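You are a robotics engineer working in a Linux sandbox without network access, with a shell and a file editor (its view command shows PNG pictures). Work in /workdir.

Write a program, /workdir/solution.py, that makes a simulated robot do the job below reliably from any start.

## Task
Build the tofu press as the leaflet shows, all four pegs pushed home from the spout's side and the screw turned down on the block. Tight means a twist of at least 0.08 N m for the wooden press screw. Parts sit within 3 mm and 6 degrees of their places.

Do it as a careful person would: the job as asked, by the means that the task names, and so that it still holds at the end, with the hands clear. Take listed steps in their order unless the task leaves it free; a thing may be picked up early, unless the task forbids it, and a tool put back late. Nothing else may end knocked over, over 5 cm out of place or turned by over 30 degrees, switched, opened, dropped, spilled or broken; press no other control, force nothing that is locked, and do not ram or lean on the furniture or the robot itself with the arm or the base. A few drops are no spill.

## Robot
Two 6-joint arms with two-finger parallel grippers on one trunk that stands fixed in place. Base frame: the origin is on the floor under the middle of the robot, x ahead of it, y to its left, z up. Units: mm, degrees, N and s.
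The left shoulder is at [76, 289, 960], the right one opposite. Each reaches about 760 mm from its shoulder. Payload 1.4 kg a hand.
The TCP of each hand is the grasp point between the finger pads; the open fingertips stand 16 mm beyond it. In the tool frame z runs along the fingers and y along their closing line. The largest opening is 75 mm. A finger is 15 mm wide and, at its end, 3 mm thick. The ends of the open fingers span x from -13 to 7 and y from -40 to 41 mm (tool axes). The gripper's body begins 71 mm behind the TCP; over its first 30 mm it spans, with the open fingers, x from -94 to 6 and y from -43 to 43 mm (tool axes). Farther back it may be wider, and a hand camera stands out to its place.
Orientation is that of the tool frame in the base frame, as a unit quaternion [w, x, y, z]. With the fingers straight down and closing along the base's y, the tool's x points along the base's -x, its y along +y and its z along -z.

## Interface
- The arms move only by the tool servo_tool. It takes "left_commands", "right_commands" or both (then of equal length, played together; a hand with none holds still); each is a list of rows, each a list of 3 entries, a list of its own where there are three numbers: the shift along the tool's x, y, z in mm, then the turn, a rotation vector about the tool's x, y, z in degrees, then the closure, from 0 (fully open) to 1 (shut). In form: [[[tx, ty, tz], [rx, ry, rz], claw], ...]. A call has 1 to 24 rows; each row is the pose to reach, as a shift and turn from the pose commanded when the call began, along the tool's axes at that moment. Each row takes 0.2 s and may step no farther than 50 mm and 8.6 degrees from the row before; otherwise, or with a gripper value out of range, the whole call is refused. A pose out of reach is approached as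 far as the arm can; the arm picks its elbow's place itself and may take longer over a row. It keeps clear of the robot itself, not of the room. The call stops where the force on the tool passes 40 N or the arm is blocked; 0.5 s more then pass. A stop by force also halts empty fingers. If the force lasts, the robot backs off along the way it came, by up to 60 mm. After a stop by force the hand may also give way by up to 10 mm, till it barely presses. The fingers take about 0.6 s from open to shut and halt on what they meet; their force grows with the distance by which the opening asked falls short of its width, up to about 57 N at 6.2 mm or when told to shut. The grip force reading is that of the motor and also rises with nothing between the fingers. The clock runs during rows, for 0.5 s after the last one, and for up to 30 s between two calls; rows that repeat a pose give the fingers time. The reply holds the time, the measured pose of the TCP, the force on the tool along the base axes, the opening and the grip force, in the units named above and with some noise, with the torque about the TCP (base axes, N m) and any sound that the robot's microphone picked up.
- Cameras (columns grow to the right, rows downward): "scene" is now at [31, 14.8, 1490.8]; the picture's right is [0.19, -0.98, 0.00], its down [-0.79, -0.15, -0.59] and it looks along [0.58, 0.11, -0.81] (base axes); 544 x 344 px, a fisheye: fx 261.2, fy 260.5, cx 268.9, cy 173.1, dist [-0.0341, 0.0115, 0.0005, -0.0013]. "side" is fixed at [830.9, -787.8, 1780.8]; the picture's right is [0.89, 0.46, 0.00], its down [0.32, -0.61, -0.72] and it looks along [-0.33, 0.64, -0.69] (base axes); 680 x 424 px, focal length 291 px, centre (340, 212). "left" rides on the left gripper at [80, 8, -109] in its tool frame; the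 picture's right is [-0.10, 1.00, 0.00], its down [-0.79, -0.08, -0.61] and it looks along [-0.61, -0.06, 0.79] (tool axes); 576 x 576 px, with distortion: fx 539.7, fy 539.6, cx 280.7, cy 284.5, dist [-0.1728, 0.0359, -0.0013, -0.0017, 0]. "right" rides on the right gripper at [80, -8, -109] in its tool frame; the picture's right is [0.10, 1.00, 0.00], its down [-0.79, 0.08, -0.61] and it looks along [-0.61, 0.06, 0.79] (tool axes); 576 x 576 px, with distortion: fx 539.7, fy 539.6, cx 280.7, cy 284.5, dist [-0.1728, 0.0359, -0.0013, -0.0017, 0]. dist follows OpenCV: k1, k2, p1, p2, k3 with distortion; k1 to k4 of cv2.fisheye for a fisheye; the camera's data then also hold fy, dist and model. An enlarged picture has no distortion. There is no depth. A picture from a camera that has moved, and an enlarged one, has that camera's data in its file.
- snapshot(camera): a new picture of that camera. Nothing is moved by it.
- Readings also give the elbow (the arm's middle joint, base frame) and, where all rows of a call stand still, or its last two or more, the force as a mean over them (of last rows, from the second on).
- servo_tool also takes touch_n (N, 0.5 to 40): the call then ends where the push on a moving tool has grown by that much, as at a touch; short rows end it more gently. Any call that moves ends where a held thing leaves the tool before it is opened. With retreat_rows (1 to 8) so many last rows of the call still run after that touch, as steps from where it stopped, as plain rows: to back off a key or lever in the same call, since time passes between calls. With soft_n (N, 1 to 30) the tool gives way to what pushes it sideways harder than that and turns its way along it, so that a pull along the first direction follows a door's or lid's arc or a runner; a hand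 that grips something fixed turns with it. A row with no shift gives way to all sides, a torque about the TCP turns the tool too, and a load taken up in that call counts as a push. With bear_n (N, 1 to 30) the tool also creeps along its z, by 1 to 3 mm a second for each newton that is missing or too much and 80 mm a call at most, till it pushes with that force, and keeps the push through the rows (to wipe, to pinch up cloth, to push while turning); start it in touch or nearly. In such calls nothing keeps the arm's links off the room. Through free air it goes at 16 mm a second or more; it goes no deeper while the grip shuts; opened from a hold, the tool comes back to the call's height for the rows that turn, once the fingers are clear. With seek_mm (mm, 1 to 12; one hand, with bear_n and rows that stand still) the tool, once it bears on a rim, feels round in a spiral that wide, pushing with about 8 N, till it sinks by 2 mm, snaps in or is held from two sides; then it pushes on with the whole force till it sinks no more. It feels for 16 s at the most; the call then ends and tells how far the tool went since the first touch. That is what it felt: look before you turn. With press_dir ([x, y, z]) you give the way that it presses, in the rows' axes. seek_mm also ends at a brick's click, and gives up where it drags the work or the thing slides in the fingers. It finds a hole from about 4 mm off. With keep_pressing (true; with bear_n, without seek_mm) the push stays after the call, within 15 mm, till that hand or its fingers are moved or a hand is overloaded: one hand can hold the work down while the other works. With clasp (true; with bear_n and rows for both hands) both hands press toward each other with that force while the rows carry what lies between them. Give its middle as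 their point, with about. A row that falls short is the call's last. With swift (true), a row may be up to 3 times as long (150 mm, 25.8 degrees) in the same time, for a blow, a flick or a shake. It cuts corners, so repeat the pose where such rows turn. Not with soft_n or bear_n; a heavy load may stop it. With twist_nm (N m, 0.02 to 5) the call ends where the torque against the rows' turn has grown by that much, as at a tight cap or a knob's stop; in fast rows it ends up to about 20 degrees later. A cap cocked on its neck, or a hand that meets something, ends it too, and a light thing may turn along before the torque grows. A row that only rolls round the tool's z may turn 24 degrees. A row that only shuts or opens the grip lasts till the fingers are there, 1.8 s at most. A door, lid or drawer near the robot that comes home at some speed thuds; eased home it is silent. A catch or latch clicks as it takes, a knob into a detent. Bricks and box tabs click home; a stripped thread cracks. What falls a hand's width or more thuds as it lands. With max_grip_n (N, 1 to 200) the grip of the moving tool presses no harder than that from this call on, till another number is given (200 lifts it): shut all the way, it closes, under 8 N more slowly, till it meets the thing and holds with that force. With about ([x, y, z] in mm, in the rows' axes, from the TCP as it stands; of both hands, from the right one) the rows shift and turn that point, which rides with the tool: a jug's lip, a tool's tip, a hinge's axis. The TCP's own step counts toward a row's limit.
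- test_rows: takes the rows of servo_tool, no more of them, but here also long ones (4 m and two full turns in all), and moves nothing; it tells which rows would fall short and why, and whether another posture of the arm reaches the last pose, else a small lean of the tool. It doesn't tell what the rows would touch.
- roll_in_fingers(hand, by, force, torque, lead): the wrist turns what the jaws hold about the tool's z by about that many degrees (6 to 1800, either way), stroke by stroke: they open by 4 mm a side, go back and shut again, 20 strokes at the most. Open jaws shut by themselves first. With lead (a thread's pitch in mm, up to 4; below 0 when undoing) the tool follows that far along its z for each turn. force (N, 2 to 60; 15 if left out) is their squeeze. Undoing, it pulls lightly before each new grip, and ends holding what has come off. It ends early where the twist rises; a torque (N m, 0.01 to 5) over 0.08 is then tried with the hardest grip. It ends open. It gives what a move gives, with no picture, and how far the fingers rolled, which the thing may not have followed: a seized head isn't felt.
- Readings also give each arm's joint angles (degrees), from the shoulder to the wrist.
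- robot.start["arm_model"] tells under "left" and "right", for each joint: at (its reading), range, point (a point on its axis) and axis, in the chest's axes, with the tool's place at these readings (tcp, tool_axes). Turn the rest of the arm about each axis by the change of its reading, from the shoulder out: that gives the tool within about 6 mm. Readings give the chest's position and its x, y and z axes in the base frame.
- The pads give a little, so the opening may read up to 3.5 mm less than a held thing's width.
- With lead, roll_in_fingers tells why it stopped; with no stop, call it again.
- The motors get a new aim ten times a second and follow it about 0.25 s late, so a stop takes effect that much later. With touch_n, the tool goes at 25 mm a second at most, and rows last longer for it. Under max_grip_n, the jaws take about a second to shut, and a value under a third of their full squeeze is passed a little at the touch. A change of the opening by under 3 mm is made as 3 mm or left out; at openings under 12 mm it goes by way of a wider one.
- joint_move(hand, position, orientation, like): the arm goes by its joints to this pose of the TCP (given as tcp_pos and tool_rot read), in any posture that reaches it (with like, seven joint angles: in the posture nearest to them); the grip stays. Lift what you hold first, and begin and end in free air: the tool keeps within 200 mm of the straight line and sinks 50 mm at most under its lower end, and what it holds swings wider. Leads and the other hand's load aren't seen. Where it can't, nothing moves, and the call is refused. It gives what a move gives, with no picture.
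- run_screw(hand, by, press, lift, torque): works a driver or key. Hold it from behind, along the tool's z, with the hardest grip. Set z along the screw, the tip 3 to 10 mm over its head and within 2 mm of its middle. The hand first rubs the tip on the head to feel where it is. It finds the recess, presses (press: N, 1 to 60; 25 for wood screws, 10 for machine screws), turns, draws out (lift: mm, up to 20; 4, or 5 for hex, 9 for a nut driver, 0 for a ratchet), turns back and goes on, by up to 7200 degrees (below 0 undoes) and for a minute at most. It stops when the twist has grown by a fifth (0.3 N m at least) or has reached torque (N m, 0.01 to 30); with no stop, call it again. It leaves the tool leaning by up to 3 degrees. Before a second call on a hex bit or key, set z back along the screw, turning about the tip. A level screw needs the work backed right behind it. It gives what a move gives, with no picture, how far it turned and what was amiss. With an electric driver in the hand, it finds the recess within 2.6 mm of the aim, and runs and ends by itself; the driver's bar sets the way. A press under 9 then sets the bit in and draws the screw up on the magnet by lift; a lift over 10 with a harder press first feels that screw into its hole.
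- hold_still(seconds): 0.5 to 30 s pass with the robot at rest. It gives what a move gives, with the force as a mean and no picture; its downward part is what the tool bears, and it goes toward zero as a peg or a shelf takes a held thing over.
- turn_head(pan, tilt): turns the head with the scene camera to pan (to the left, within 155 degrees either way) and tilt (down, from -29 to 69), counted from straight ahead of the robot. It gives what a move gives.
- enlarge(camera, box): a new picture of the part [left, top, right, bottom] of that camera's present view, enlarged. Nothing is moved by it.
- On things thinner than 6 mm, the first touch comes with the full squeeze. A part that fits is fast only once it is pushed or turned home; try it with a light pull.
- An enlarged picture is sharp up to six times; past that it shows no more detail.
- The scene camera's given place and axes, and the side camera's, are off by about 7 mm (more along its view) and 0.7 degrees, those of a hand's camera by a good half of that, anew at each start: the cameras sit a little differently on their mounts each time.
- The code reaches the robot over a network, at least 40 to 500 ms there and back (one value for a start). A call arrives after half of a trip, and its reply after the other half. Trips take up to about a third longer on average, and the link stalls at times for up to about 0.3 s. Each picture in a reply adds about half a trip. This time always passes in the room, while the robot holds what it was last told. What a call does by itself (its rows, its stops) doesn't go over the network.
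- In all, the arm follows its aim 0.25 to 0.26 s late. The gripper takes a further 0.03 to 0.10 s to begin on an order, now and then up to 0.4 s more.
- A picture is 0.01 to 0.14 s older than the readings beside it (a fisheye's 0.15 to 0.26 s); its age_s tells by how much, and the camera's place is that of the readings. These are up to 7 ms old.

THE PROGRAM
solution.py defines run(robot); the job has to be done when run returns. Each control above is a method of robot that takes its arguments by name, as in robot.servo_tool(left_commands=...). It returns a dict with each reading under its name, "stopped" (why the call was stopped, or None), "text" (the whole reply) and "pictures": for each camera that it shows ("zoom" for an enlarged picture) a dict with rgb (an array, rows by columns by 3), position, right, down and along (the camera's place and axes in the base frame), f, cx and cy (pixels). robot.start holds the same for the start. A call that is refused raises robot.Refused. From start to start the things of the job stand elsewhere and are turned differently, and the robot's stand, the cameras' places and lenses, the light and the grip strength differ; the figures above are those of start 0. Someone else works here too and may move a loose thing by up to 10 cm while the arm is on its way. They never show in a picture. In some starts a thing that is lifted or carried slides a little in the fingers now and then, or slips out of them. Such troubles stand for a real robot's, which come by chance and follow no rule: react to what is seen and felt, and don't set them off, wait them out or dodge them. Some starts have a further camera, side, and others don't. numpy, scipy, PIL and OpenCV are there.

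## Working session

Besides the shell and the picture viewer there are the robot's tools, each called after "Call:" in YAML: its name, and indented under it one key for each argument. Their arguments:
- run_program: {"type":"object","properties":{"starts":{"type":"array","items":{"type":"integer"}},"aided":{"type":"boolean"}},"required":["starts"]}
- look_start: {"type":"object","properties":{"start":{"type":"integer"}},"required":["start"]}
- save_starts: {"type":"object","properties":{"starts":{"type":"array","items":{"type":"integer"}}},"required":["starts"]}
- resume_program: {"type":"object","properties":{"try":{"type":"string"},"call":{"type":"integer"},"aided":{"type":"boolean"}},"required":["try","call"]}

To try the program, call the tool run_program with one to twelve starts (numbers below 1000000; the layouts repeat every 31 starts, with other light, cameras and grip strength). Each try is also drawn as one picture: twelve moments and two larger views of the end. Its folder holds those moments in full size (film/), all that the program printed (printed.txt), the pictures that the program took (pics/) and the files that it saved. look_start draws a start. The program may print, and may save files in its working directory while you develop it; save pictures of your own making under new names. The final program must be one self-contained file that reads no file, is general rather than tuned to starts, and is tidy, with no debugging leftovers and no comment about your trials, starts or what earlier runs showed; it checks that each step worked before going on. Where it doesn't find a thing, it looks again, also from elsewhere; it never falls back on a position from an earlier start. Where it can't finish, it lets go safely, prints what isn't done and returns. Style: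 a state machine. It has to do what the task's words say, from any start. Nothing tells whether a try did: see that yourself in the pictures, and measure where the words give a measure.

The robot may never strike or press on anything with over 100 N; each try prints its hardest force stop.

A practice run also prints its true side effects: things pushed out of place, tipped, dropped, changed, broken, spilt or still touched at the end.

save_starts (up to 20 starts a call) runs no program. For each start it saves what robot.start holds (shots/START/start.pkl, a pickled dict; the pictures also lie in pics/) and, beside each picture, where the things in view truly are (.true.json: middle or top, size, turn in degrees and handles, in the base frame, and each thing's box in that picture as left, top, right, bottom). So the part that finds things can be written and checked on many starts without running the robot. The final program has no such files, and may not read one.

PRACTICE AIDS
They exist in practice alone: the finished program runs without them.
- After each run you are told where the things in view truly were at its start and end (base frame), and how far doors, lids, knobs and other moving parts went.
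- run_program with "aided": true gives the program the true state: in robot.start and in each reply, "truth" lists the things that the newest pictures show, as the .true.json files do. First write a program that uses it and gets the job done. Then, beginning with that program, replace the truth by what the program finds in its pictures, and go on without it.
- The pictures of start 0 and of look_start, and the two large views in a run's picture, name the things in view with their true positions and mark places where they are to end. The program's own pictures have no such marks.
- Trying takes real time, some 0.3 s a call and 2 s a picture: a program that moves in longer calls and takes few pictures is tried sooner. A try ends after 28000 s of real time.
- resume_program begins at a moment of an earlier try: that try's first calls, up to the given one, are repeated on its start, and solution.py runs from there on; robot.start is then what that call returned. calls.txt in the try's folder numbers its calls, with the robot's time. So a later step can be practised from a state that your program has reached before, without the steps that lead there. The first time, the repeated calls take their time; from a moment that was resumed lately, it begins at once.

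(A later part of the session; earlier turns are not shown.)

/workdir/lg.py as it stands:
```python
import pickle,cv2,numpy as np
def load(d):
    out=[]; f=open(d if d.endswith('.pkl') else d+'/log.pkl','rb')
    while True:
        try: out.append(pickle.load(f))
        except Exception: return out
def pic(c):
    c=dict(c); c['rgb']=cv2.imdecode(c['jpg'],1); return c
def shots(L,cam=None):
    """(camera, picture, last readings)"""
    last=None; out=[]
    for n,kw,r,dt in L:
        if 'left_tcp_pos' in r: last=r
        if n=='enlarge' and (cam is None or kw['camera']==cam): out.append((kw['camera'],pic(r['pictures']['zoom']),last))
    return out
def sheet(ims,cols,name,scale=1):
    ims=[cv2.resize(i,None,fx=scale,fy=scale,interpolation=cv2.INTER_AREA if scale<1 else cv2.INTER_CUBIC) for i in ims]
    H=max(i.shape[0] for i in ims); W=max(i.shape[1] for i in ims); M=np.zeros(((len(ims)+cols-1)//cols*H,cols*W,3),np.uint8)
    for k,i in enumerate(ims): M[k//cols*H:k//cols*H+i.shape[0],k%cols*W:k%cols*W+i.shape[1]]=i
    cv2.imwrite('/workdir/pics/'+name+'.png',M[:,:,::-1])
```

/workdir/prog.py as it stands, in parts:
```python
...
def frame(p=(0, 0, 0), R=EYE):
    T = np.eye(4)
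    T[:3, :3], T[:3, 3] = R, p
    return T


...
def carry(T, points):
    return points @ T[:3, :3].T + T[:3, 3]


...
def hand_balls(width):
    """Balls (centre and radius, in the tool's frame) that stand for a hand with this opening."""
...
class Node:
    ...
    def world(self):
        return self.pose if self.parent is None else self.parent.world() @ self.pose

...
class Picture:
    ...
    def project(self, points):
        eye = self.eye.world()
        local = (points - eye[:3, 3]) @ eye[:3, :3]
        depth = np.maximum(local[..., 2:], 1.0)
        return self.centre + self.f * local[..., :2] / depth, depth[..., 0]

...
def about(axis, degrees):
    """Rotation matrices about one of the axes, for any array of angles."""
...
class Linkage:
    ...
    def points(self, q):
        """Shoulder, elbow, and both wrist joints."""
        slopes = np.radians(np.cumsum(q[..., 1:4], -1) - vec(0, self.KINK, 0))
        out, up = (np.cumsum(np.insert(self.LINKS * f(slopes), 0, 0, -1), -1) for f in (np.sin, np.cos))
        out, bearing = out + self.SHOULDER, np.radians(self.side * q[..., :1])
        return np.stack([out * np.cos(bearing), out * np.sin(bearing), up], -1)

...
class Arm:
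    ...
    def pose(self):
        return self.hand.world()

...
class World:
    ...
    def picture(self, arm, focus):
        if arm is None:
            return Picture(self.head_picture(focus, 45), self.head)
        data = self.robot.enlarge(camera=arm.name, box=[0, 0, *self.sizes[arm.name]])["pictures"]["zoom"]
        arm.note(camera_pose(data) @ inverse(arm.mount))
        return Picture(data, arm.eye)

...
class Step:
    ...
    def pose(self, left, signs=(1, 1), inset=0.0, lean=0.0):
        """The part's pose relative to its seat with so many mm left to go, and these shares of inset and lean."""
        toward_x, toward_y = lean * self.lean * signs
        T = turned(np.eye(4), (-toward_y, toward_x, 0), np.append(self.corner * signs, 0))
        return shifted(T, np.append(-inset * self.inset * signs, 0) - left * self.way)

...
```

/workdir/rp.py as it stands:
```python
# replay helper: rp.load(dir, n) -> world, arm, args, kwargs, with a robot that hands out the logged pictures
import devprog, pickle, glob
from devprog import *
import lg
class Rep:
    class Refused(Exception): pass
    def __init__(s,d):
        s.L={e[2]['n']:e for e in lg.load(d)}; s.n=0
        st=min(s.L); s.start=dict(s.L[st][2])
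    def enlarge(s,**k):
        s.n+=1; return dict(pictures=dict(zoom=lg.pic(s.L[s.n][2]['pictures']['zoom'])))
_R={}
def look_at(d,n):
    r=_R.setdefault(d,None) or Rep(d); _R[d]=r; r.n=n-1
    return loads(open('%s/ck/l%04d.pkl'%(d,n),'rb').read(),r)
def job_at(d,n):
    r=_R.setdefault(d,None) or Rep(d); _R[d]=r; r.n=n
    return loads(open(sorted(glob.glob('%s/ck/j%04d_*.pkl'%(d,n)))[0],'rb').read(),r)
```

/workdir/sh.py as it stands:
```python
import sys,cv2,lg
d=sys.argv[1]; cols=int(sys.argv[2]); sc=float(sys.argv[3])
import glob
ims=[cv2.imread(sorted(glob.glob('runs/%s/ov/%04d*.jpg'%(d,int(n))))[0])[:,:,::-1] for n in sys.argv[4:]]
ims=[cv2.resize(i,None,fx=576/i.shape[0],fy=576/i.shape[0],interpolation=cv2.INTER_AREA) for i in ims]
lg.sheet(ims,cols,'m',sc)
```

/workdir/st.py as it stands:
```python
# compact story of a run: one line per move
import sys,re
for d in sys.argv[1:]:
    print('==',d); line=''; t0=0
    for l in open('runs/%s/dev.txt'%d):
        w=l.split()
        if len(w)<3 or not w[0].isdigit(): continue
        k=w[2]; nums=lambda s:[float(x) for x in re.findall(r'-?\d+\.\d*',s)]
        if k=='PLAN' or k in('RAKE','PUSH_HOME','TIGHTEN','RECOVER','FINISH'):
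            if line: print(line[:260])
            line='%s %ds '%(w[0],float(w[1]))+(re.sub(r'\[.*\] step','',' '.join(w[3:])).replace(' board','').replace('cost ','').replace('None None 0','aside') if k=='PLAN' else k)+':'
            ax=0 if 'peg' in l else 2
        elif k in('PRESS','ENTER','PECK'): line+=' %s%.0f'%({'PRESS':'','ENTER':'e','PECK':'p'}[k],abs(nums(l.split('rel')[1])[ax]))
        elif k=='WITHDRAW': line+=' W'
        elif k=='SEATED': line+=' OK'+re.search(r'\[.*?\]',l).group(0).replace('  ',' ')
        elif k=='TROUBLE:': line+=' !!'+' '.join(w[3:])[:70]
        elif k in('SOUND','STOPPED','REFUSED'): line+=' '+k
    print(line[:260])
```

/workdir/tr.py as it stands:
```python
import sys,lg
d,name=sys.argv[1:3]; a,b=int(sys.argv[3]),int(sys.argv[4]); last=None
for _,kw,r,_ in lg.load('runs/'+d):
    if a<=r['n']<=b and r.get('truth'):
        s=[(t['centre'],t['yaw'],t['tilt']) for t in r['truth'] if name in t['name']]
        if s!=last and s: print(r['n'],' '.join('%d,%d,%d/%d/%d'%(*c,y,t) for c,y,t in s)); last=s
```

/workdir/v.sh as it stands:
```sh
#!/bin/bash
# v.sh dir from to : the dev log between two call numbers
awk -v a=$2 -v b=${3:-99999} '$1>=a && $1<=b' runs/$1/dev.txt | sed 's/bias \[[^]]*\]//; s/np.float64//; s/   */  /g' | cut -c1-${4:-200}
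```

```bash
cd /workdir && python - <<'EOF'
import cv2,lg,glob
ims=[cv2.imread(glob.glob('runs/017_start%d/ov/%04d*.jpg'%k)[0])[:,:,::-1] for k in ((33,610),(48,636),(44,759),(42,599+2),(42,604),(42,598))]if 0 else []
for k in ((33,610),(48,636),(44,759)):
    ims.append(cv2.imread(glob.glob('runs/017_start%d/ov/%04d*.jpg'%k)[0])[:,:,::-1])
lg.sheet(ims,3,'m',0.9)
EOF
./v.sh 017_start42 548 607 170 | grep -v " move "
```

```text
 548 1015.1  look right 0.3s left:73 base:91 beam:92 uprig:80 lid:74 long:88 long:89 end:92 screw:79 peg:73 peg:65 hand [-0.8  0.1  0.6][ 0.1 -0.1  0. ] | 
 548 1015.1 SEATED beam [0.5 0.1 0.3] [ 0.1 -0.3  0.3]
 548 1015.1 CHOOSE
 548 1015.1 PLAN peg left cost 3.2 w16 [358.1 276.2 768.9] [ 0.3 -0.  -0.9] step 12 (1, 1) 0
 548 1015.1 FETCH
 551 1024.7  look left 0.2s left:72 base:87 peg:79 peg:60 hand [-0.3 -0.3  0.9][ 0.1 -0.3  0.1] | 
 553 1027.2  look left 0.2s left:75 base:77 peg:68 peg:60 hand [-1.  -0.9  0.5][ 0.1 -0.1 -0.2] | 
 556 1031.6  jaws (0,) -> 15.8 hand [-0.2 -0.4  0.1][0. 0. 0.]
 558 1033.5  look left 0.2s left:73 base:76 peg:63 peg:59 hand [-0.5 -0.4  0.5][ 0.1  0.1 -0.2] | 
 558 1033.5 FIT
 561 1041.3  look left 0.1s right:36 base:84 beam:75 uprig:76 lid:84 long:86 long:87 end:92 peg:72 peg:62 hand [ 0.9  1.3 -2. ][ 0.3  0.  -0.2] | 
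 563 1043.2  look left 0.1s right:38 base:82 beam:78 uprig:78 lid:83 long:91 long:85 end:91 peg:76 peg:62 hand [0.6 0.5 0.4][ 0.  0.  -0.1] | 
 564 1043.2  look head 0.2s right:76 base:84 lid:84 long:76 end:74 block:60 peg:87 peg!35  | 
 564 1043.2  OBSERVE rel [-42.5  0.5  0.4] [ 0.2 -0.1 -0. ] tips [-42.5  0.5  0.5]
 564 1043.2  ALIGN rel [-42.5  0.5  0.4] [ 0.2 -0.1 -0. ] tips [-42.5  0.5  0.5]
 565 1045.8  ENTER rel [-34.7  -0.4  0.4] [ 0.  -0.1 -0. ] tips [-34.7  -0.5  0.4]
 566 1047.2  PRESS rel [-25.4  -0.2  -0.7] [-0.  0.1 -0.3] tips [-25.4  -0.5  -0.7]
 567 1048.8  PRESS rel [-7.4  0.  -0.6] [-0.  0.2 -0.1] tips [-7.4 -0.1 -0.8]
 568 1050.1  PRESS rel [ 4.9  1.5 -0.1] [ 0.3 -0.5  0.3] tips [4.9 1.8 0.4]
 569 1050.1  look left 0.1s right:51 base:72 beam:42 uprig:63 lid:62 long:79 long:43 end:89 peg:64 peg:52 hand [-1.6 -1.4 -0.8][ 0.1 -0.2 -0.4] | 
 570 1050.1  look head 0.2s right:80 base:78 beam!32 uprig!34 lid:82 long:82 end:87 block:64 peg:58  | 
 570 1050.1  OBSERVE rel [ 4.  0.2 -1.4] [ 0.3 -0.6 -0.1] tips [ 4.  0.  -0.6]
 572 1053.2  jaws ((36.0),) -> 36.0 hand [-0.3 -0.3  0.6][-0.3  0.2 -0.2]
 574 1055.3  look left 0.7s right:42 base:84 beam:74 uprig:78 lid:76 long:86 long:89 end:88 peg:37 peg:63 hand [1.9 1.2 0.8][-0.  0.1  0.1] | 
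 574 1055.3 SEATED peg [ 0.3 -0.9 -1. ] [ 0.1 -0.2 -0.1]
 574 1055.3 CHOOSE
 574 1055.3 PLAN peg left cost 2.3 w16 [357.5 232.1 768.7] [ 0.3 -0.  -0.9] step 13 (1, 1) 0
 574 1055.3 FETCH
 576 1062.0  look left 0.1s left:76 base:60 peg:77 hand [ 1.  -0.3  1.5][ 0.  -0.3 -0.1] | peg[-0.  1.4  0. ][-0.  0.  0.2]
 578 1064.3  look left 0.2s left:79 base:64 peg:66 hand [-0.  0.1  0.2][-0.1 -0.  -0.1] | 
 582 1069.9  jaws (0,) -> 15.8 hand [-0.1 -0.7 -0. ][ 0.  -0.  -0.1]
 584 1071.8  look left 0.1s left:78 base:67 peg:54 hand [-0.3  1.4  0.8][-0.  0.  0.1] | 
 584 1071.8 FIT
 586 1076.0  look left 0.3s left:66 base:82 beam:82 uprig:79 lid:79 long:76 long:89 end:79 block:69 peg:80 peg:64 hand [ 0.1 -0.6 -0.1][ 0.1  0.1 -0.2] | 
 588 1078.2  look left 0.2s left:65 base:85 beam:81 uprig:82 lid:79 long:63 long:86 end:72 block:66 peg:82 peg:71 hand [0.5 0.2 0.4][ 0.  0.1 -0.1] | 
 589 1078.2  look head 0.2s left:61 base:76 beam:89 lid:82 long:94 end:93 block:53 peg:82 peg:70  | 
 589 1078.2  OBSERVE rel [-42.3  -0.1  0.5] [-0.2  0.2 -0.2] tips [-42.4  -0.4  0.3]
 589 1078.2  ALIGN rel [-42.3  -0.1  0.5] [-0.2  0.2 -0.2] tips [-42.4  -0.4  0.3]
 590 1080.8  ENTER rel [-32.1  -0.8  -0.1] [ 0.1 -0.1  0.2] tips [-32.1  -0.6  0. ]
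 591 1082.1  PRESS rel [-23.8  0.3  -0.6] [0.3 0.3 0.2] tips [-23.8  0.6  -0.9]
 592 1083.8  PRESS rel [-4.  1.  -0.7] [0.3 0.1 0.2] tips [-4.  1.3 -0.9]
 593 1085.1  PRESS rel [ 5.  1.2 -0.3] [ 0.1 -0.5  0.4] tips [5.  1.7 0.4]
 594 1085.1  look left 0.3s left:69 base:84 beam!32 uprig:61 lid:75 long:67 long:72 end:59 peg:70 peg:78 hand [-0.3 -1.3 -0.7][ 0.1  0.1 -0.1] | 
 595 1085.1  look head 1.1s left:81 base:43 beam!21 lid:76 long:95 end:96 block:52 peg:74  | 
 595 1085.1  OBSERVE rel [ 4.8 -0.1 -1.1] [ 0.1 -0.3  0.3] tips [ 4.8  0.3 -0.7]
 597 1089.3  jaws ((36.0),) -> 35.6 hand [-0.1  0.1  0.3][0.  0.1 0. ]
 599 1091.4  look left 0.2s left:73 base:85 beam:78 uprig:78 lid:77 long:84 end:78 block:68 peg:70 peg:72 hand [1.1 1.2 0. ][0.2 0.1 0.2] | 
 599 1091.4 SEATED peg [ 1.  0.5 -0.8] [ 0.  -0.1  0.1]
 599 1091.4 CHOOSE
 599 1091.4 PLAN screw left cost 7.3 w57 [280.  122.4 760.7] [-0.2  0.1 -1. ] step None None 0
 599 1091.4 FETCH
 601 1097.6  look left 0.6s left:74 base:36 screw:60 hand [ 1.9 -0.5  1.3][-0.1 -0.1 -0.1] | 
 603 1100.4  look left 0.1s left:67 screw:58 hand [ 1.1 -0.2  0.3][-0.1  0.1 -0. ] | 
 607 1106.4 TROUBLE: the left hand has met something on its way to the screw
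 607 1106.4 TROUBLE
 607 1106.4 RECOVER
```

View /workdir/pics/m.png

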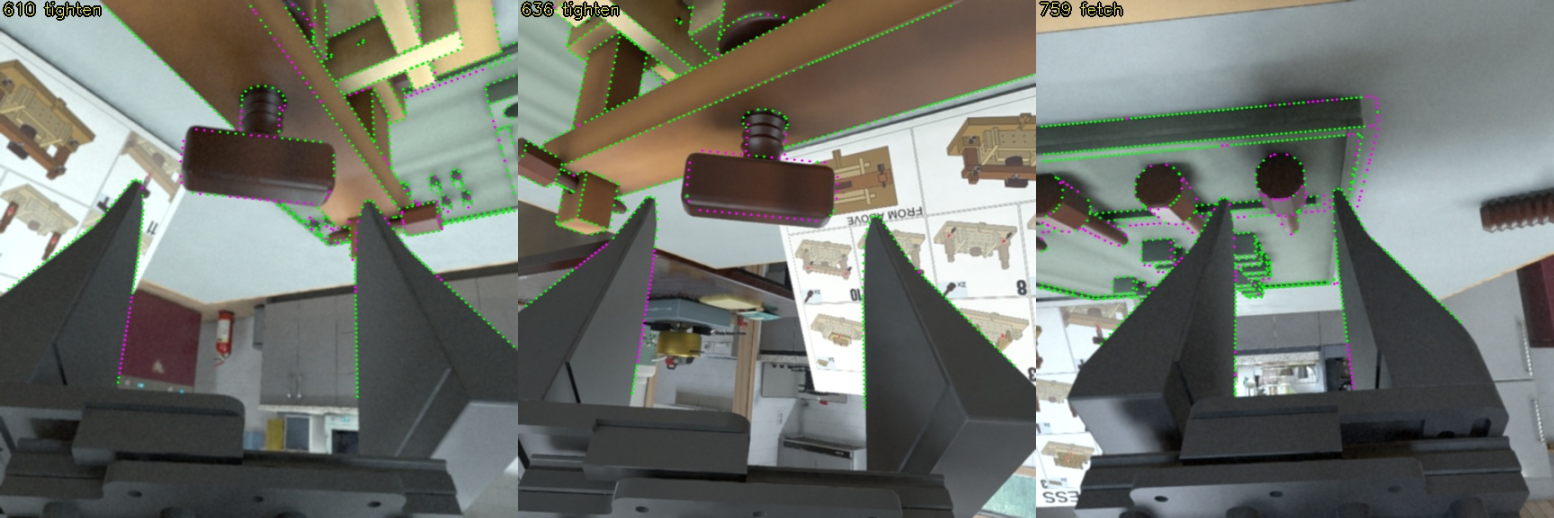

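```bash
cd /workdir && ./v.sh 017_start42 600 607 170; ./v.sh 017_start42 617 624 170 | grep move; python tr.py 017_start42 peg 560 660 | cut -c1-120| head; python sh.py 017_start42 3 0.8 601 603 615
```

```text
 600 1097.6  move l 13 err [-1.2  0.3  0.9] [0.1 0.1 0.2]  F [-0.1  0.8  0.3]  w 74.9
 601 1097.6  look left 0.6s left:74 base:36 screw:60 hand [ 1.9 -0.5  1.3][-0.1 -0.1 -0.1] | 
 602 1100.4  move l 5 err [ 4.4 -4.3  1.3] [-0.8 -1.2 -0.2]  F [-1.8  0.2  1.1]  w 74.9
 603 1100.4  look left 0.1s left:67 screw:58 hand [ 1.1 -0.2  0.3][-0.1  0.1 -0. ] | 
 604 1102.1  move l 2 err [ 4.7 -3.9  0.8] [-0.8 -0.9 -0.1]  F [-1.2  0.5  1.5]  w 74.9
 605 1103.4  move l 2 err [ 4.  -3.8 -0.2] [-0.5 -1.  -0.2]  F [-1.4 -0.2  0.7]  w 74.9
 606 1104.7  move l 2 err [ 2.9 -3.2  0.3] [-0.5 -0.8 -0.1]  F [0.5 1.2 0.9]  w 74.9
 607 1106.4  move l 4 err [ 12.5 -12.6  6.5] [-2.9 -3.3 -0.5]  F [-1.  -0.4  1.2]  w 74.9
 607 1106.4 TROUBLE: the left hand has met something on its way to the screw
 607 1106.4 TROUBLE
 607 1106.4 RECOVER
 617 1127.2  move l 18 err [-4.7  5.7 -1.7] [0.8 1.5 0.2]  F [ 0.  -0.6 -0.2]  w 74.9
 619 1130.3  move l 4 err [ 2.3 -2.9  0.8] [-0.6 -0.7 -0.1]  F [-0.9 -0.3 -0.2]  w 74.9
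 621 1132.0  move l 2 err [ 2.  -2.8  0.6] [-0.5 -0.6 -0.3]  F [-0.8  0.4  1. ]  w 74.9
 622 1133.1  move l 1 err [ 1.9 -2.6  0.8] [-0.4 -0.6 -0.2]  F [-0.2  0.2  0.2]  w 74.9
 623 1134.2  move l 1 err [ 1.6 -2.2  0.8] [-0.5 -0.4 -0.3]  F [-0.3 -0.6  0.4]  w 74.9
 624 1135.9  move l 4 err [  9.4 -12.2  5.4] [-2.3 -2.9 -0.5]  F [-1.5 -0.4  1.8]  w 74.9
560 453,62,785/-89/90 411,-189,896/-88/91 375,239,755/-90/90 462,-189,785/-88/90
562 453,62,785/-89/90 420,-189,897/-88/91 375,239,755/-90/90 462,-189,785/-88/90
565 453,62,785/-89/90 429,-189,897/-88/91 375,239,755/-90/90 462,-189,785/-88/90
566 453,62,785/-89/90 437,-190,897/-88/91 375,239,755/-90/90 462,-189,785/-88/90
567 453,62,785/-89/90 455,-189,897/-88/91 375,239,755/-90/90 462,-189,785/-88/90
568 453,62,785/-89/90 466,-187,897/-88/91 375,239,755/-90/90 462,-189,786/-86/92
571 453,62,785/-89/90 466,-188,897/-88/91 375,239,755/-90/90 462,-189,786/-87/91
572 453,62,785/-89/90 465,-189,897/-88/93 375,239,755/-90/90 462,-189,786/-87/91
573 453,62,785/-89/90 462,-189,897/-89/94 375,239,755/-90/90 463,-189,785/-88/90
582 453,62,785/-89/90 462,-189,897/-89/94 375,240,756/-90/91 463,-189,785/-88/90
```

View /workdir/runs/017_start42/film.png

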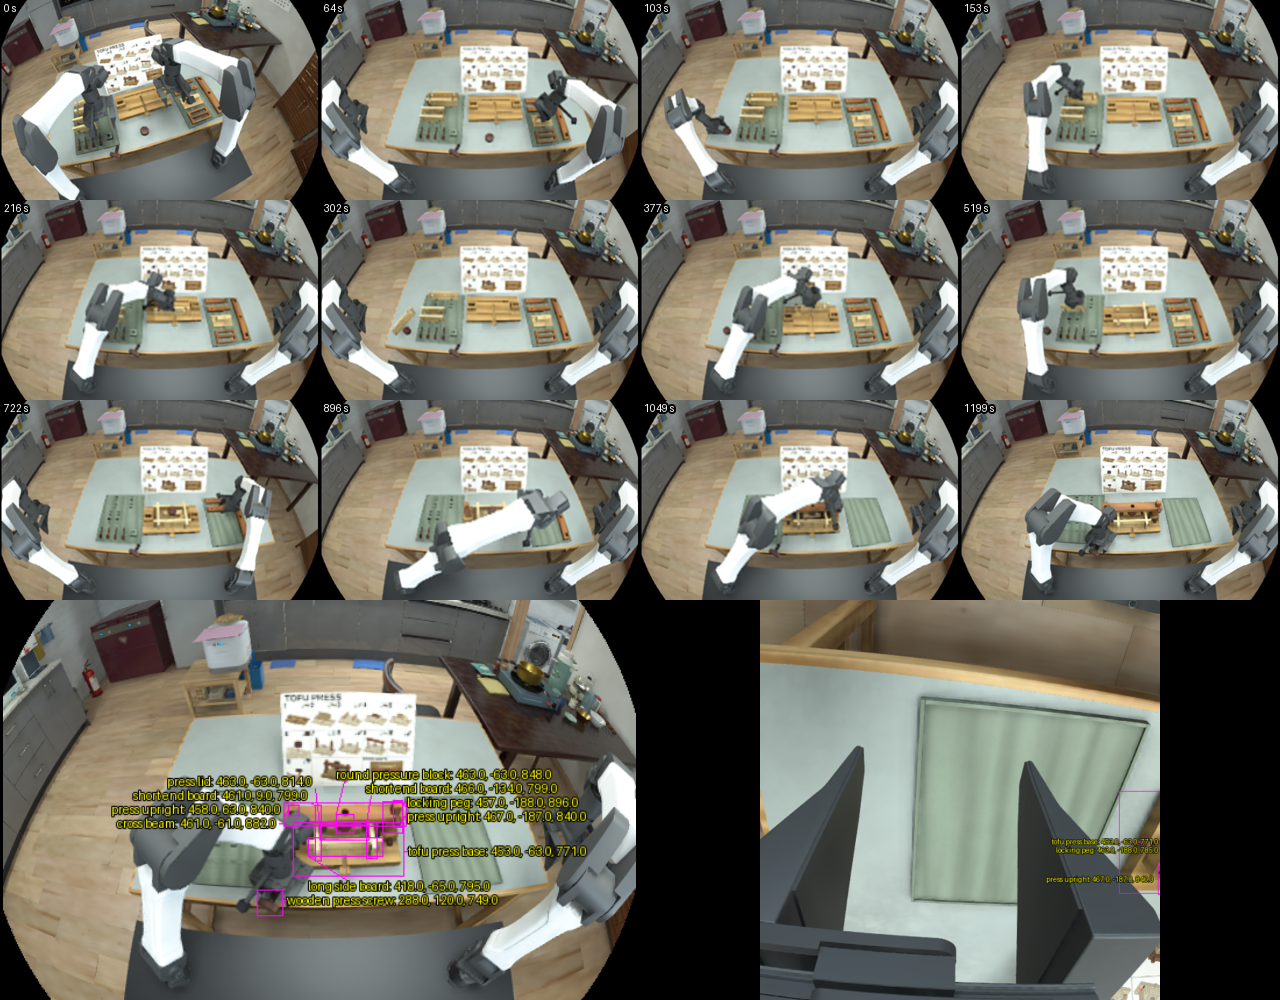

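```bash
cd /workdir && cat > g3.py <<'EOF'
from rp import *
import lg,sys
def wrist(arm):
    q=arm.q+arm.joints.offset; L=arm.linkage
    return arm.stand.pose@frame(L.points(q)[3],about(2,L.side*q[0])@about(1,q[1:4].sum()))
ims=[]
for d,n,k in (('017_start47',460,0),('017_start42',564,0),('017_start42',589,0),('017_start33',611,1),('017_start48',637,1),('017_start44',760,0)):
    w,_,a,kw=look_at('runs/'+d,n); pic=w.picture(None,a[0]); arm=w.arms[k]
    im=np.clip(pic.rgb,0,255); im=(255*(im/255)**0.6).astype(np.uint8)
    def draw(T,balls,col):
        p,dep=pic.project(carry(T,balls[:,:3]))
        for c,z,r in zip(p,dep,balls[:,3]): cv2.circle(im,(int(c[0]),int(c[1])),int(r*pic.f/z),col,1)
    hb=hand_balls(round(arm.width)); draw(arm.pose,hb[hb[:,3]>14],(0,255,0))
    draw(wrist(arm),np.array([(-45,0,0,33),(-72,0,0,33),(0,0,-74,36)],float),(255,0,0))
    ims.append(cv2.resize(im,(576,576)))
lg.sheet(ims,3,'m',0.85)
EOF
python g3.py
```

```text
(no output)
```

View /workdir/pics/m.png

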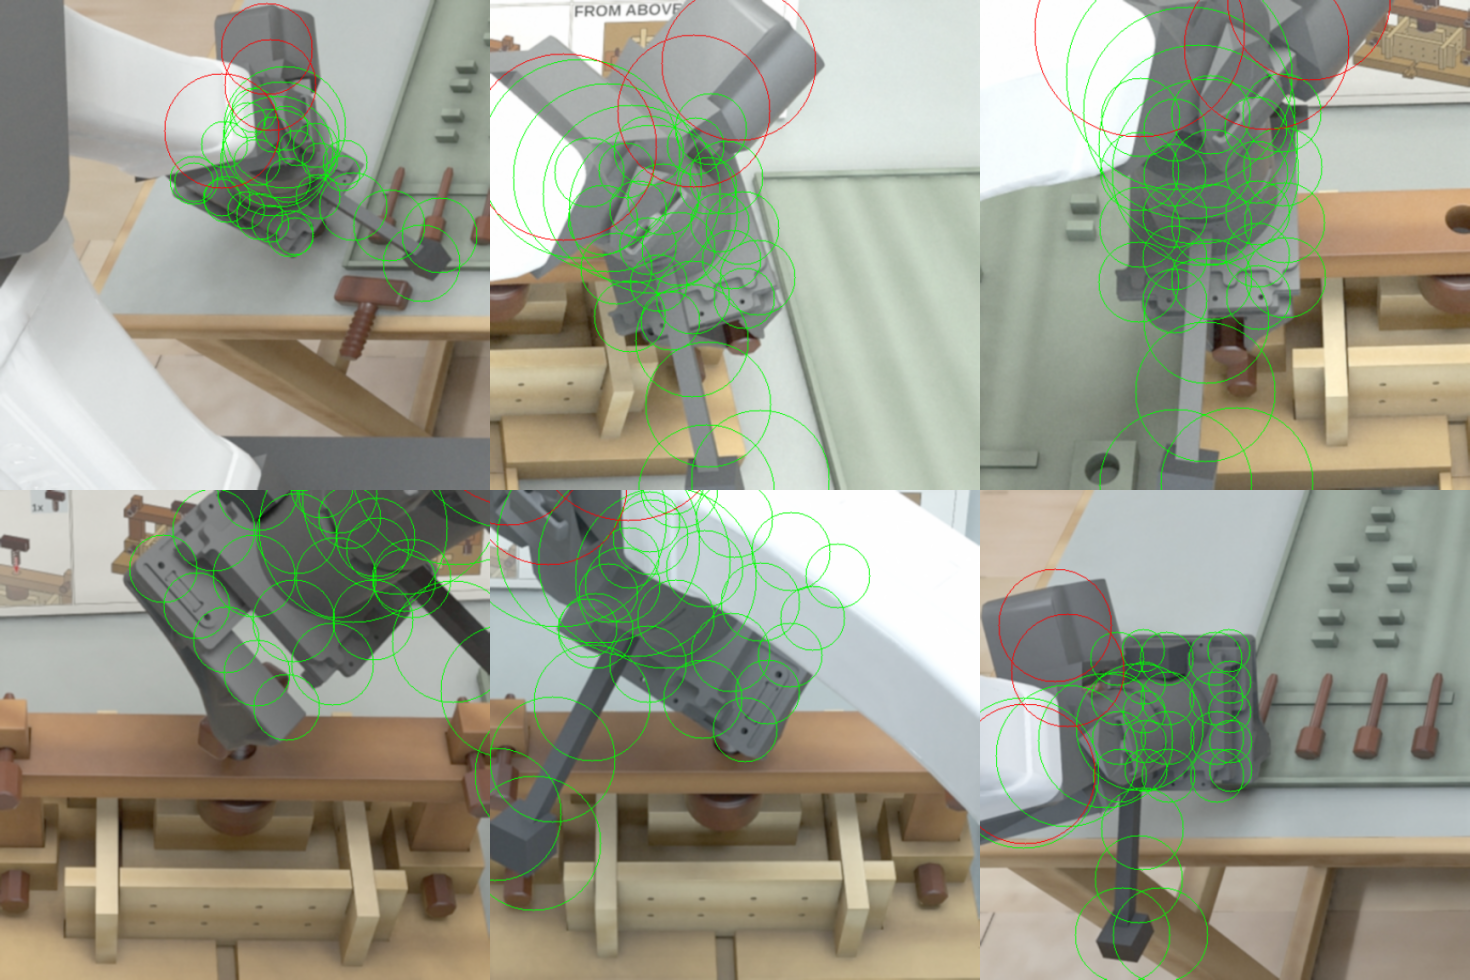

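```bash
cd /workdir && ./v.sh 017_start34 88 141 210 | grep -v " move " | grep -v "look\|jaws\|PRESS\|ALIGN\|OBS\|ENTER" | cut -c1-200; python tr.py 017_start34 board 90 140 | cut -c1-120| tail -4; cat > g4.py <<'EOF'
from rp import *
import lg
job=job_at('runs/017_start34',141); w=job.world
for p in w.parts:
    if 'board' in p.name: print(p.name,p.known,p.middle,p.world()[:3,2],p.step is not None)
im=cv2.imread('runs/017_start34/ov/0139_s.jpg') if 0 else None
import glob; print(sorted(glob.glob('runs/017_start34/ov/*_s.jpg')))
im=cv2.imread(sorted(glob.glob('runs/017_start34/ov/*_s.jpg'))[1]); cv2.imwrite('pics/m.png',cv2.resize(im[:420,200:760],None,fx=2.2,fy=2.2))
EOF
python g4.py
```

```text
  88  206.1 CHOOSE
  88  206.1 PLAN long board left cost 1.3 w17 [608.2 411.1 798.6] [ 0.6 -0.  -0.8] step 0 (1, -1) 0
  88  206.1 FETCH
  97  221.1 STOPPED stopped in row 6 (left hand): the held thing left the tool; the commanded pose is now the measured one
  98  222.0 TROUBLE: the left arm was stopped: stopped in row 6 (left hand): the held thing left the tool; the commanded pose is now the measured one
  98  222.0 TROUBLE
  98  222.0 RECOVER
 105  229.1  survey 22s missing [] moved [('end board', array([6. , 6.4, 0.3]))]
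 105  229.1 INSPECT
 107  229.1 STATE pegs []  tight False
 107  229.1 CHOOSE
 107  229.1 PLAN long board left cost 1.7 w17 [662.7 238.2 799. ] [ 0.6 -0.  -0.8] step 0 (-1, 1) 0
 107  229.1 FETCH
 117  269.9 FIT
 131  290.1 SEATED long board [ 0.2 -0.  0.5] [ 0.1  0.  -0. ]
 131  290.1 CHOOSE
 131  290.1 TROUBLE: the long board is out of reach
 131  290.1 TROUBLE
 131  290.1 RECOVER
 139  301.2  survey 19s missing [] moved []
 139  301.2 INSPECT
 141  301.2 STATE pegs []  tight False
 141  301.2 CHOOSE
 141  301.2 TROUBLE: the long board is out of reach
 141  301.2 TROUBLE
 141  301.2 RECOVER
120 519,14,811/-92/14 592,326,777/-90/60 556,370,778/-90/10 505,370,777/-90/0
123 518,15,808/-92/14 592,326,777/-90/60 556,370,778/-90/10 505,370,777/-90/0
124 523,16,798/-92/0 592,326,777/-90/60 556,370,778/-90/10 505,370,777/-90/0
125 523,15,795/-92/0 592,326,777/-90/60 556,370,778/-90/10 505,370,777/-90/0
long board True [571.8 330.9 778.3] [-0. -0. -1.] False
long board True [514.7  15.1 792.6] [ 0. -0.  1.] True
end board True [498.7 371.1 774.3] [ 0. -0.  1.] False
end board True [559.3 376.8 774.3] [ 0. -0.  1.] False
['runs/017_start34/ov/0008_s.jpg', 'runs/017_start34/ov/0105_s.jpg', 'runs/017_start34/ov/0139_s.jpg', 'runs/017_start34/ov/0145_s.jpg', 'runs/017_start34/ov/0151_s.jpg', 'runs/017_start34/ov/0157_s.jpg']
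```

View /workdir/pics/m.png

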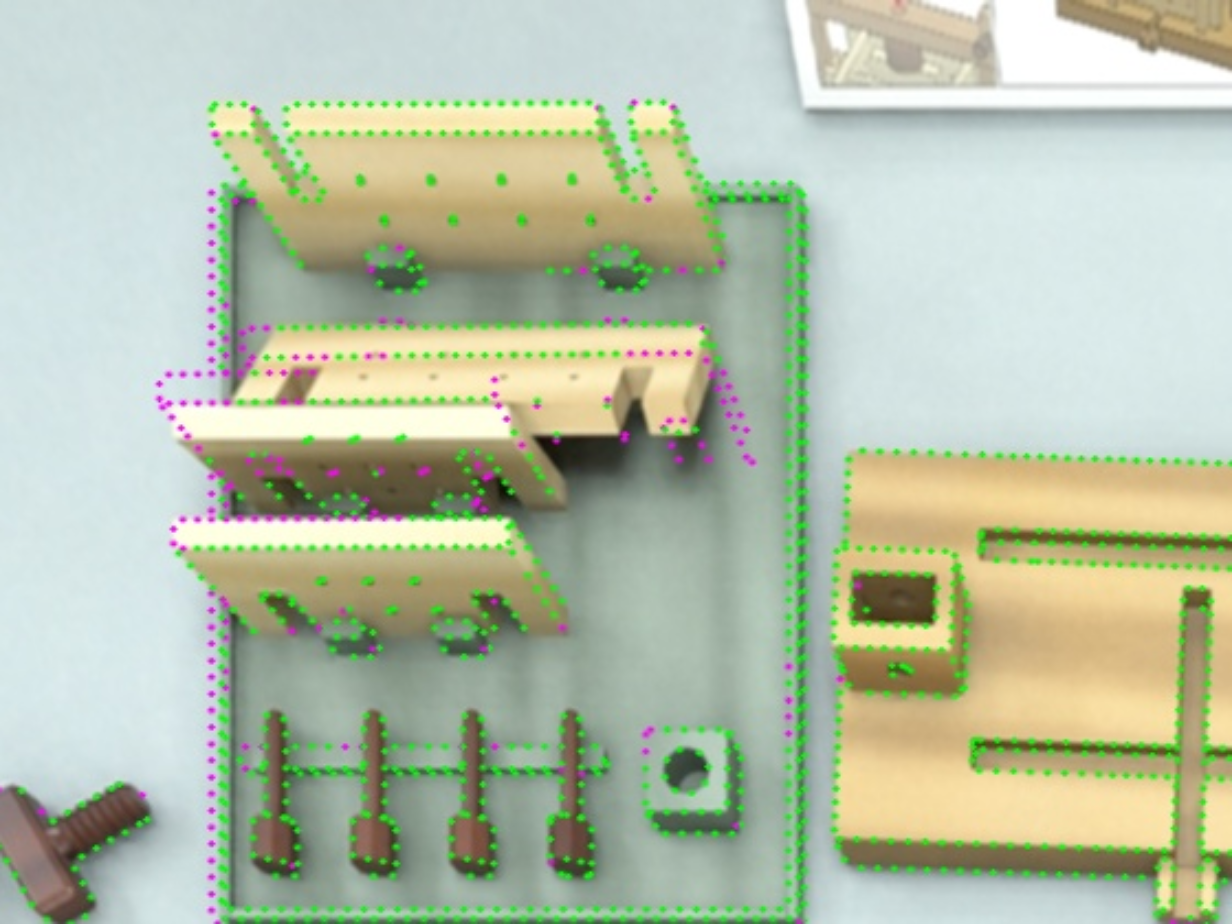

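```bash
cd /workdir && python st.py 017_start36 017_start44 017_start50 017_start49 | grep -E "==|W|!!|RAKE" | cut -c1-250
```

```text
== 017_start36
53 125s long left 1.3 w17  0 (1, -1) 0: e9 8 W e8 8 7 3 2 6 4 W e0 1 OK[ 0. -0.6 0.5]
154 290s end left 3.1 w12  2 (1, 1) 0: e56 42 28 28 28 27 27 27 27 27 28 28 28 27 28 28 W e56 44 27 27 28 28 28 27 27 27 28 28 28 28 28 28 W e62 55 39 27 27 27 27 28 28 28 28 28 28 28 28 28 28 W e59 57 30 30 26 26 27 27 26 27 27 27 28 27 28 28 W !!th
392 693s grate right 3.7 w14  4 (-1, -1) 0: STOPPED !!the right arm was stopped: stopped in row 4 (right hand): the held thi
552 978s RAKE:
== 017_start44
103 183s end left 1.2 w12  2 (1, 1) 0: e55 49 29 29 W e60 52 32 25 8 1 5 W e57 56 32 28 28 30 30 30 29 24 13 0 2 3 2 1 6 1 3 4 3 3 2 W e60 57 36 37 28 28 28 27 27 27 27 29 29 30 29 28 29 28 29 29 29 29 29 29 29 29 W !!the end board does not go in
284 490s end left 0.3 w12  2 (1, 1) 0: e55 48 29 29 30 28 24 16 1 W e52 46 29 30 W e54 44 25 4 0 2 4 4 4 2 W e55 42 24 4 2 W !!the end board does not go in
383 652s end left 2.8 w12  2 (1, 1) 0: e51 38 20 0 W e58 50 30 25 7 0 W e58 56 33 30 29 30 29 29 28 28 28 28 28 30 28 28 W e57 51 30 26 28 28 28 29 30 28 29 29 29 29 29 28 W !!the end board does not go in
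526 891s end left 2.8 w12  2 (1, 1) 0: e60 50 29 18 0 W e58 49 30 30 30 29 22 14 0 OK[-0.6 0.  0.4]
686 1134s RAKE:
720 1195s RAKE:
753 1250s peg left 9.7 w16  9 (1, 1) 12: !!the peg is not where it was expected
769 1285s peg left 9.5 w16  9 (1, 1) 12: !!the peg is not where it was expected
783 1320s peg left 9.6 w16  9 (1, 1) 12: e49 49 50 49 W e48 46 28 16 11 OK[-9.8 -0.7 -0.1]
838 1415s peg left 4.6 w16  10 (1, 1) 12: e51 50 W e51 50 51 32 22 16 17 7 OK[-6.5 0.9 -0.9]
== 017_start50
153 271s grate right 3.8 w14  4 (-1, -1) 0: e60 59 59 58 W e60 60 59 59 W e59 59 59 57 W e61 60 59 57 W !!the grate does not go in
336 600s RAKE:
== 017_start49
219 380s block left 1.3 w45  6 (1, 1) 0: e5 1 OK[-1.2 0.5 -0.5] !!the upright is out of reach
243 417s RECOVER: !!the upright is out of reach
304 537s RAKE:
```

```bash
cd /workdir && ./v.sh 017_start44 283 330 215 | grep -v " move " | cut -c1-215 | sed -n 8,60p; python tr.py 017_start44 board 295 330 | cut -c1-120 | head -24
```

```text
 291  502.9  jaws (0,) -> 11.1 hand [ 0.3 -0.5  0. ][-0.1  0.  -0. ]
 293  504.8  look left 0.3s left:54 end:64 end:77 screw!26 hand [ 0.4 -0.2 -0.4][ 0.  -0.1  0.1] | 
 293  504.8 FIT
 296  512.8  look left 0.2s right:74 base:85 uprig:92 uprig:93 lid:90 long:88 end:61 hand [-0.4 -0.4 -1.8][ 0.4  0.1 -0.2] | 
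 298  514.8  look left 0.2s right:80 base:88 uprig:92 uprig:92 lid:95 long:89 long:96 end:63 hand [ 0.9  0.5 -0.4][0.1 0.  0.2] | 
 299  514.8  look head 1.1s right:82 base:79 grate:87 uprig:94 uprig:76 lid:85 long:88 end:44  | 
 299  514.8  OBSERVE rel [ 0.3 -1.6 65.7] [-11.9  0.1  0.2] tips [ 0.3 -1.5 64.3]
 299  514.8  ALIGN rel [ 0.3 -1.6 65.7] [-11.9  0.1  0.2] tips [ 0.3 -1.5 64.3]
 300  520.3  ENTER rel [-0.5 -0.3 55.1] [-0.4 -0.3 -0. ] tips [-0.5 -0.3 55.4]
 301  521.6  PRESS rel [ 2.1 -0.6 47.9] [ 0.1 -0.3 -0.3] tips [ 2.1 -1.  48.2]
 302  523.2  PRESS rel [-1.  -0.1 29.4] [ 0.1 -0.1 -0.2] tips [-1.  -0.3 29.6]
 303  524.4  PRESS rel [ 1.4  2.  29.1] [ 0.2 -0.1  0.1] tips [ 1.4  2.1 29.3]
 304  524.4  look left 0.2s right:75 base:77 uprig:90 uprig:94 long:94 long:79 end:55 hand [-0.7 -1.4  0.7][-0.1 -0.1 -0.2] | 
 305  524.4  look head 1.6s right:88 base:73 grate:86 uprig:66 uprig!0 lid:82 long:79 end:50  | 
 305  524.4  OBSERVE rel [ 0.8  0.4 29.9] [ 0.  -0.1 -0.1] tips [ 0.8  0.2 30. ]
 306  528.6  PRESS rel [-1.5 -1.8 29.6] [ 0.  -0.3 -0.4] tips [-1.4 -2.3 30. ]
 307  530.6  PRESS rel [ 2.4 -0.  28.1] [-0.3 -0.1 -0.4] tips [ 2.5 -0.5 28.1]
 308  532.8  PRESS rel [-3.  -1.4 23.6] [ 0.1 -0.5  0. ] tips [-3.  -1.4 24.3]
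 309  534.0  PRESS rel [ 1.  1.1 16.5] [-0.1  0.2 -0.2] tips [ 1.  0.8 16.3]
 310  535.6  PRESS rel [-3.7  0.3  1.1] [ 0.4 -0.  -0.2] tips [-3.7  0.1  1.1]
 311  535.6  look left 0.2s base:73 uprig:95 uprig:95 long:88 long:73 end:66 hand [2.5 0.7 0.5][-0.1 -0.  0.2] | end b[ 0.3 -0.1 -0.6][0.1 1.2 0. ]
 312  535.6  look head 1.1s right:91 base:74 grate:88 uprig!25 uprig!31 lid:81 long:66 end:55  | end b[-5.8 -0.  7.1][ 0.4 -4.5  0.3]
 312  535.6  OBSERVE rel [7.4 0.7 0.2] [ 0.2 -3.3 -0.5] tips [7.4 0.1 4.3]
 313  540.7  WITHDRAW rel [ 7.1 -0.3 59. ] [ 0.  -3.4 -0.9] tips [ 7.  -1.3 63.1]
 315  542.6  look left 0.4s right:77 base:82 uprig:93 uprig:94 lid:87 long:86 long:81 end:63 hand [-0.3 -0.8 -1. ][ 0.1  0.  -0.1] | end b[ 5.3  0.1 -6.4][-0.5  4.3 -0.3]
 316  542.6  look head 1.0s right:85 base:80 grate:89 uprig:93 uprig:75 lid:86 long:87 end:50  | 
 316  542.6  OBSERVE rel [-8.4 -3.6 64.1] [-11.4  4.3  0.1] tips [-8.6 -4.1 57.7]
 320  548.6  ALIGN rel [ 1.2 -3.4 67.9] [-12.3  -0.1  0.1] tips [ 1.2 -3.5 66.6]
 321  552.7  ENTER rel [-0.4  0.4 52. ] [-0.2 -0.1 -0.4] tips [-0.3 -0.  52.1]
 322  554.0  PRESS rel [ 1.2 -2.4 45.5] [-0.2 -0.3 -0.3] tips [ 1.2 -2.7 45.9]
 323  555.6  PRESS rel [ 2.6  0.6 28.6] [0.1 0.  0.2] tips [ 2.5  0.9 28.6]
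 324  556.9  PRESS rel [ 0.5 -2.2 30.2] [-0.4 -0.5 -0.3] tips [ 0.6 -2.6 30.8]
 325  556.9  look left 0.2s right:78 base:74 uprig:94 uprig:95 long:95 long:73 end:60 hand [ 1.7  1.7 -0.1][-0.1  0.1  0.2] | 
 326  556.9  look head 1.0s right:87 base:77 grate:86 uprig:56 uprig!12 lid:82 long:65 end:55  | end b[-4.8  0.  5.8][ 0.3 -3.6  0.3]
 326  556.9  OBSERVE rel [ 8.9 -0.1 29. ] [-0.6 -3.9 -0.6] tips [ 8.8 -0.8 33.6]
 327  560.4  WITHDRAW rel [ 9.5  0.2 57. ] [-0.5 -3.9 -0.7] tips [ 9.4 -0.6 61.8]
 329  562.2  look left 0.7s right:79 base:83 uprig:92 uprig:94 lid:87 long:86 long:88 end:62 hand [-0.4 -0.6  0.7][-0.2 -0.1 -0. ] | end b[ 4.3  0.  -5.4][-0.4  3.5 -0.3]
 330  562.2  look head 1.3s right:85 base:80 grate:89 uprig:94 uprig:74 lid:85 long:84 end!33  | 
 330  562.2  OBSERVE rel [-7.  -3.  66.6] [-11.7  3.3  0.1] tips [-7.2 -3.4 61.3]
295 417,-56,795/-92/0 509,-59,795/-91/0 560,320,777/-90/0 459,-124,874/178/12
297 417,-56,795/-92/0 509,-59,795/-91/0 560,320,777/-90/0 462,-124,863/179/12
300 417,-56,795/-92/0 509,-59,795/-92/0 560,320,777/-90/0 462,-129,853/178/1
301 417,-57,795/-92/0 509,-59,795/-92/0 560,320,777/-90/0 464,-130,846/178/0
302 417,-56,795/-92/0 509,-59,795/-92/0 560,320,777/-90/0 463,-128,828/178/0
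307 417,-56,795/-92/0 511,-59,795/-92/4 560,320,777/-90/0 464,-129,827/178/1
308 417,-57,795/-92/0 509,-59,795/-92/0 560,320,777/-90/0 461,-128,822/179/1
309 418,-57,795/-92/1 510,-59,795/-92/1 560,320,777/-90/0 463,-129,815/178/1
310 417,-55,795/-92/0 509,-58,795/-92/0 560,320,777/-90/0 461,-127,800/178/1
313 417,-55,795/-92/0 509,-58,795/-92/0 560,320,777/-90/0 461,-128,858/178/1
314 417,-55,795/-92/0 509,-58,795/-92/0 560,320,777/-90/0 455,-125,862/178/12
317 417,-55,795/-92/0 509,-58,795/-92/0 560,320,777/-90/0 462,-123,862/178/12
319 417,-55,795/-92/0 509,-58,795/-92/0 560,320,777/-90/0 464,-126,867/178/13
320 417,-55,795/-92/0 509,-58,795/-92/0 560,320,777/-90/0 463,-125,866/178/13
321 417,-55,795/-92/0 509,-58,795/-92/0 560,320,777/-90/0 462,-128,851/178/1
322 417,-56,795/-92/0 509,-59,795/-92/0 560,320,777/-90/0 464,-129,844/178/1
323 417,-56,795/-92/0 509,-59,795/-92/0 560,320,777/-90/0 464,-129,828/178/0
324 417,-56,795/-92/0 509,-59,795/-92/0 560,320,777/-90/0 463,-129,828/178/1
327 417,-56,795/-92/0 509,-59,795/-92/0 560,320,777/-90/0 464,-129,857/178/1
328 417,-56,795/-92/0 509,-59,795/-92/0 560,320,777/-90/0 456,-126,864/178/12
```

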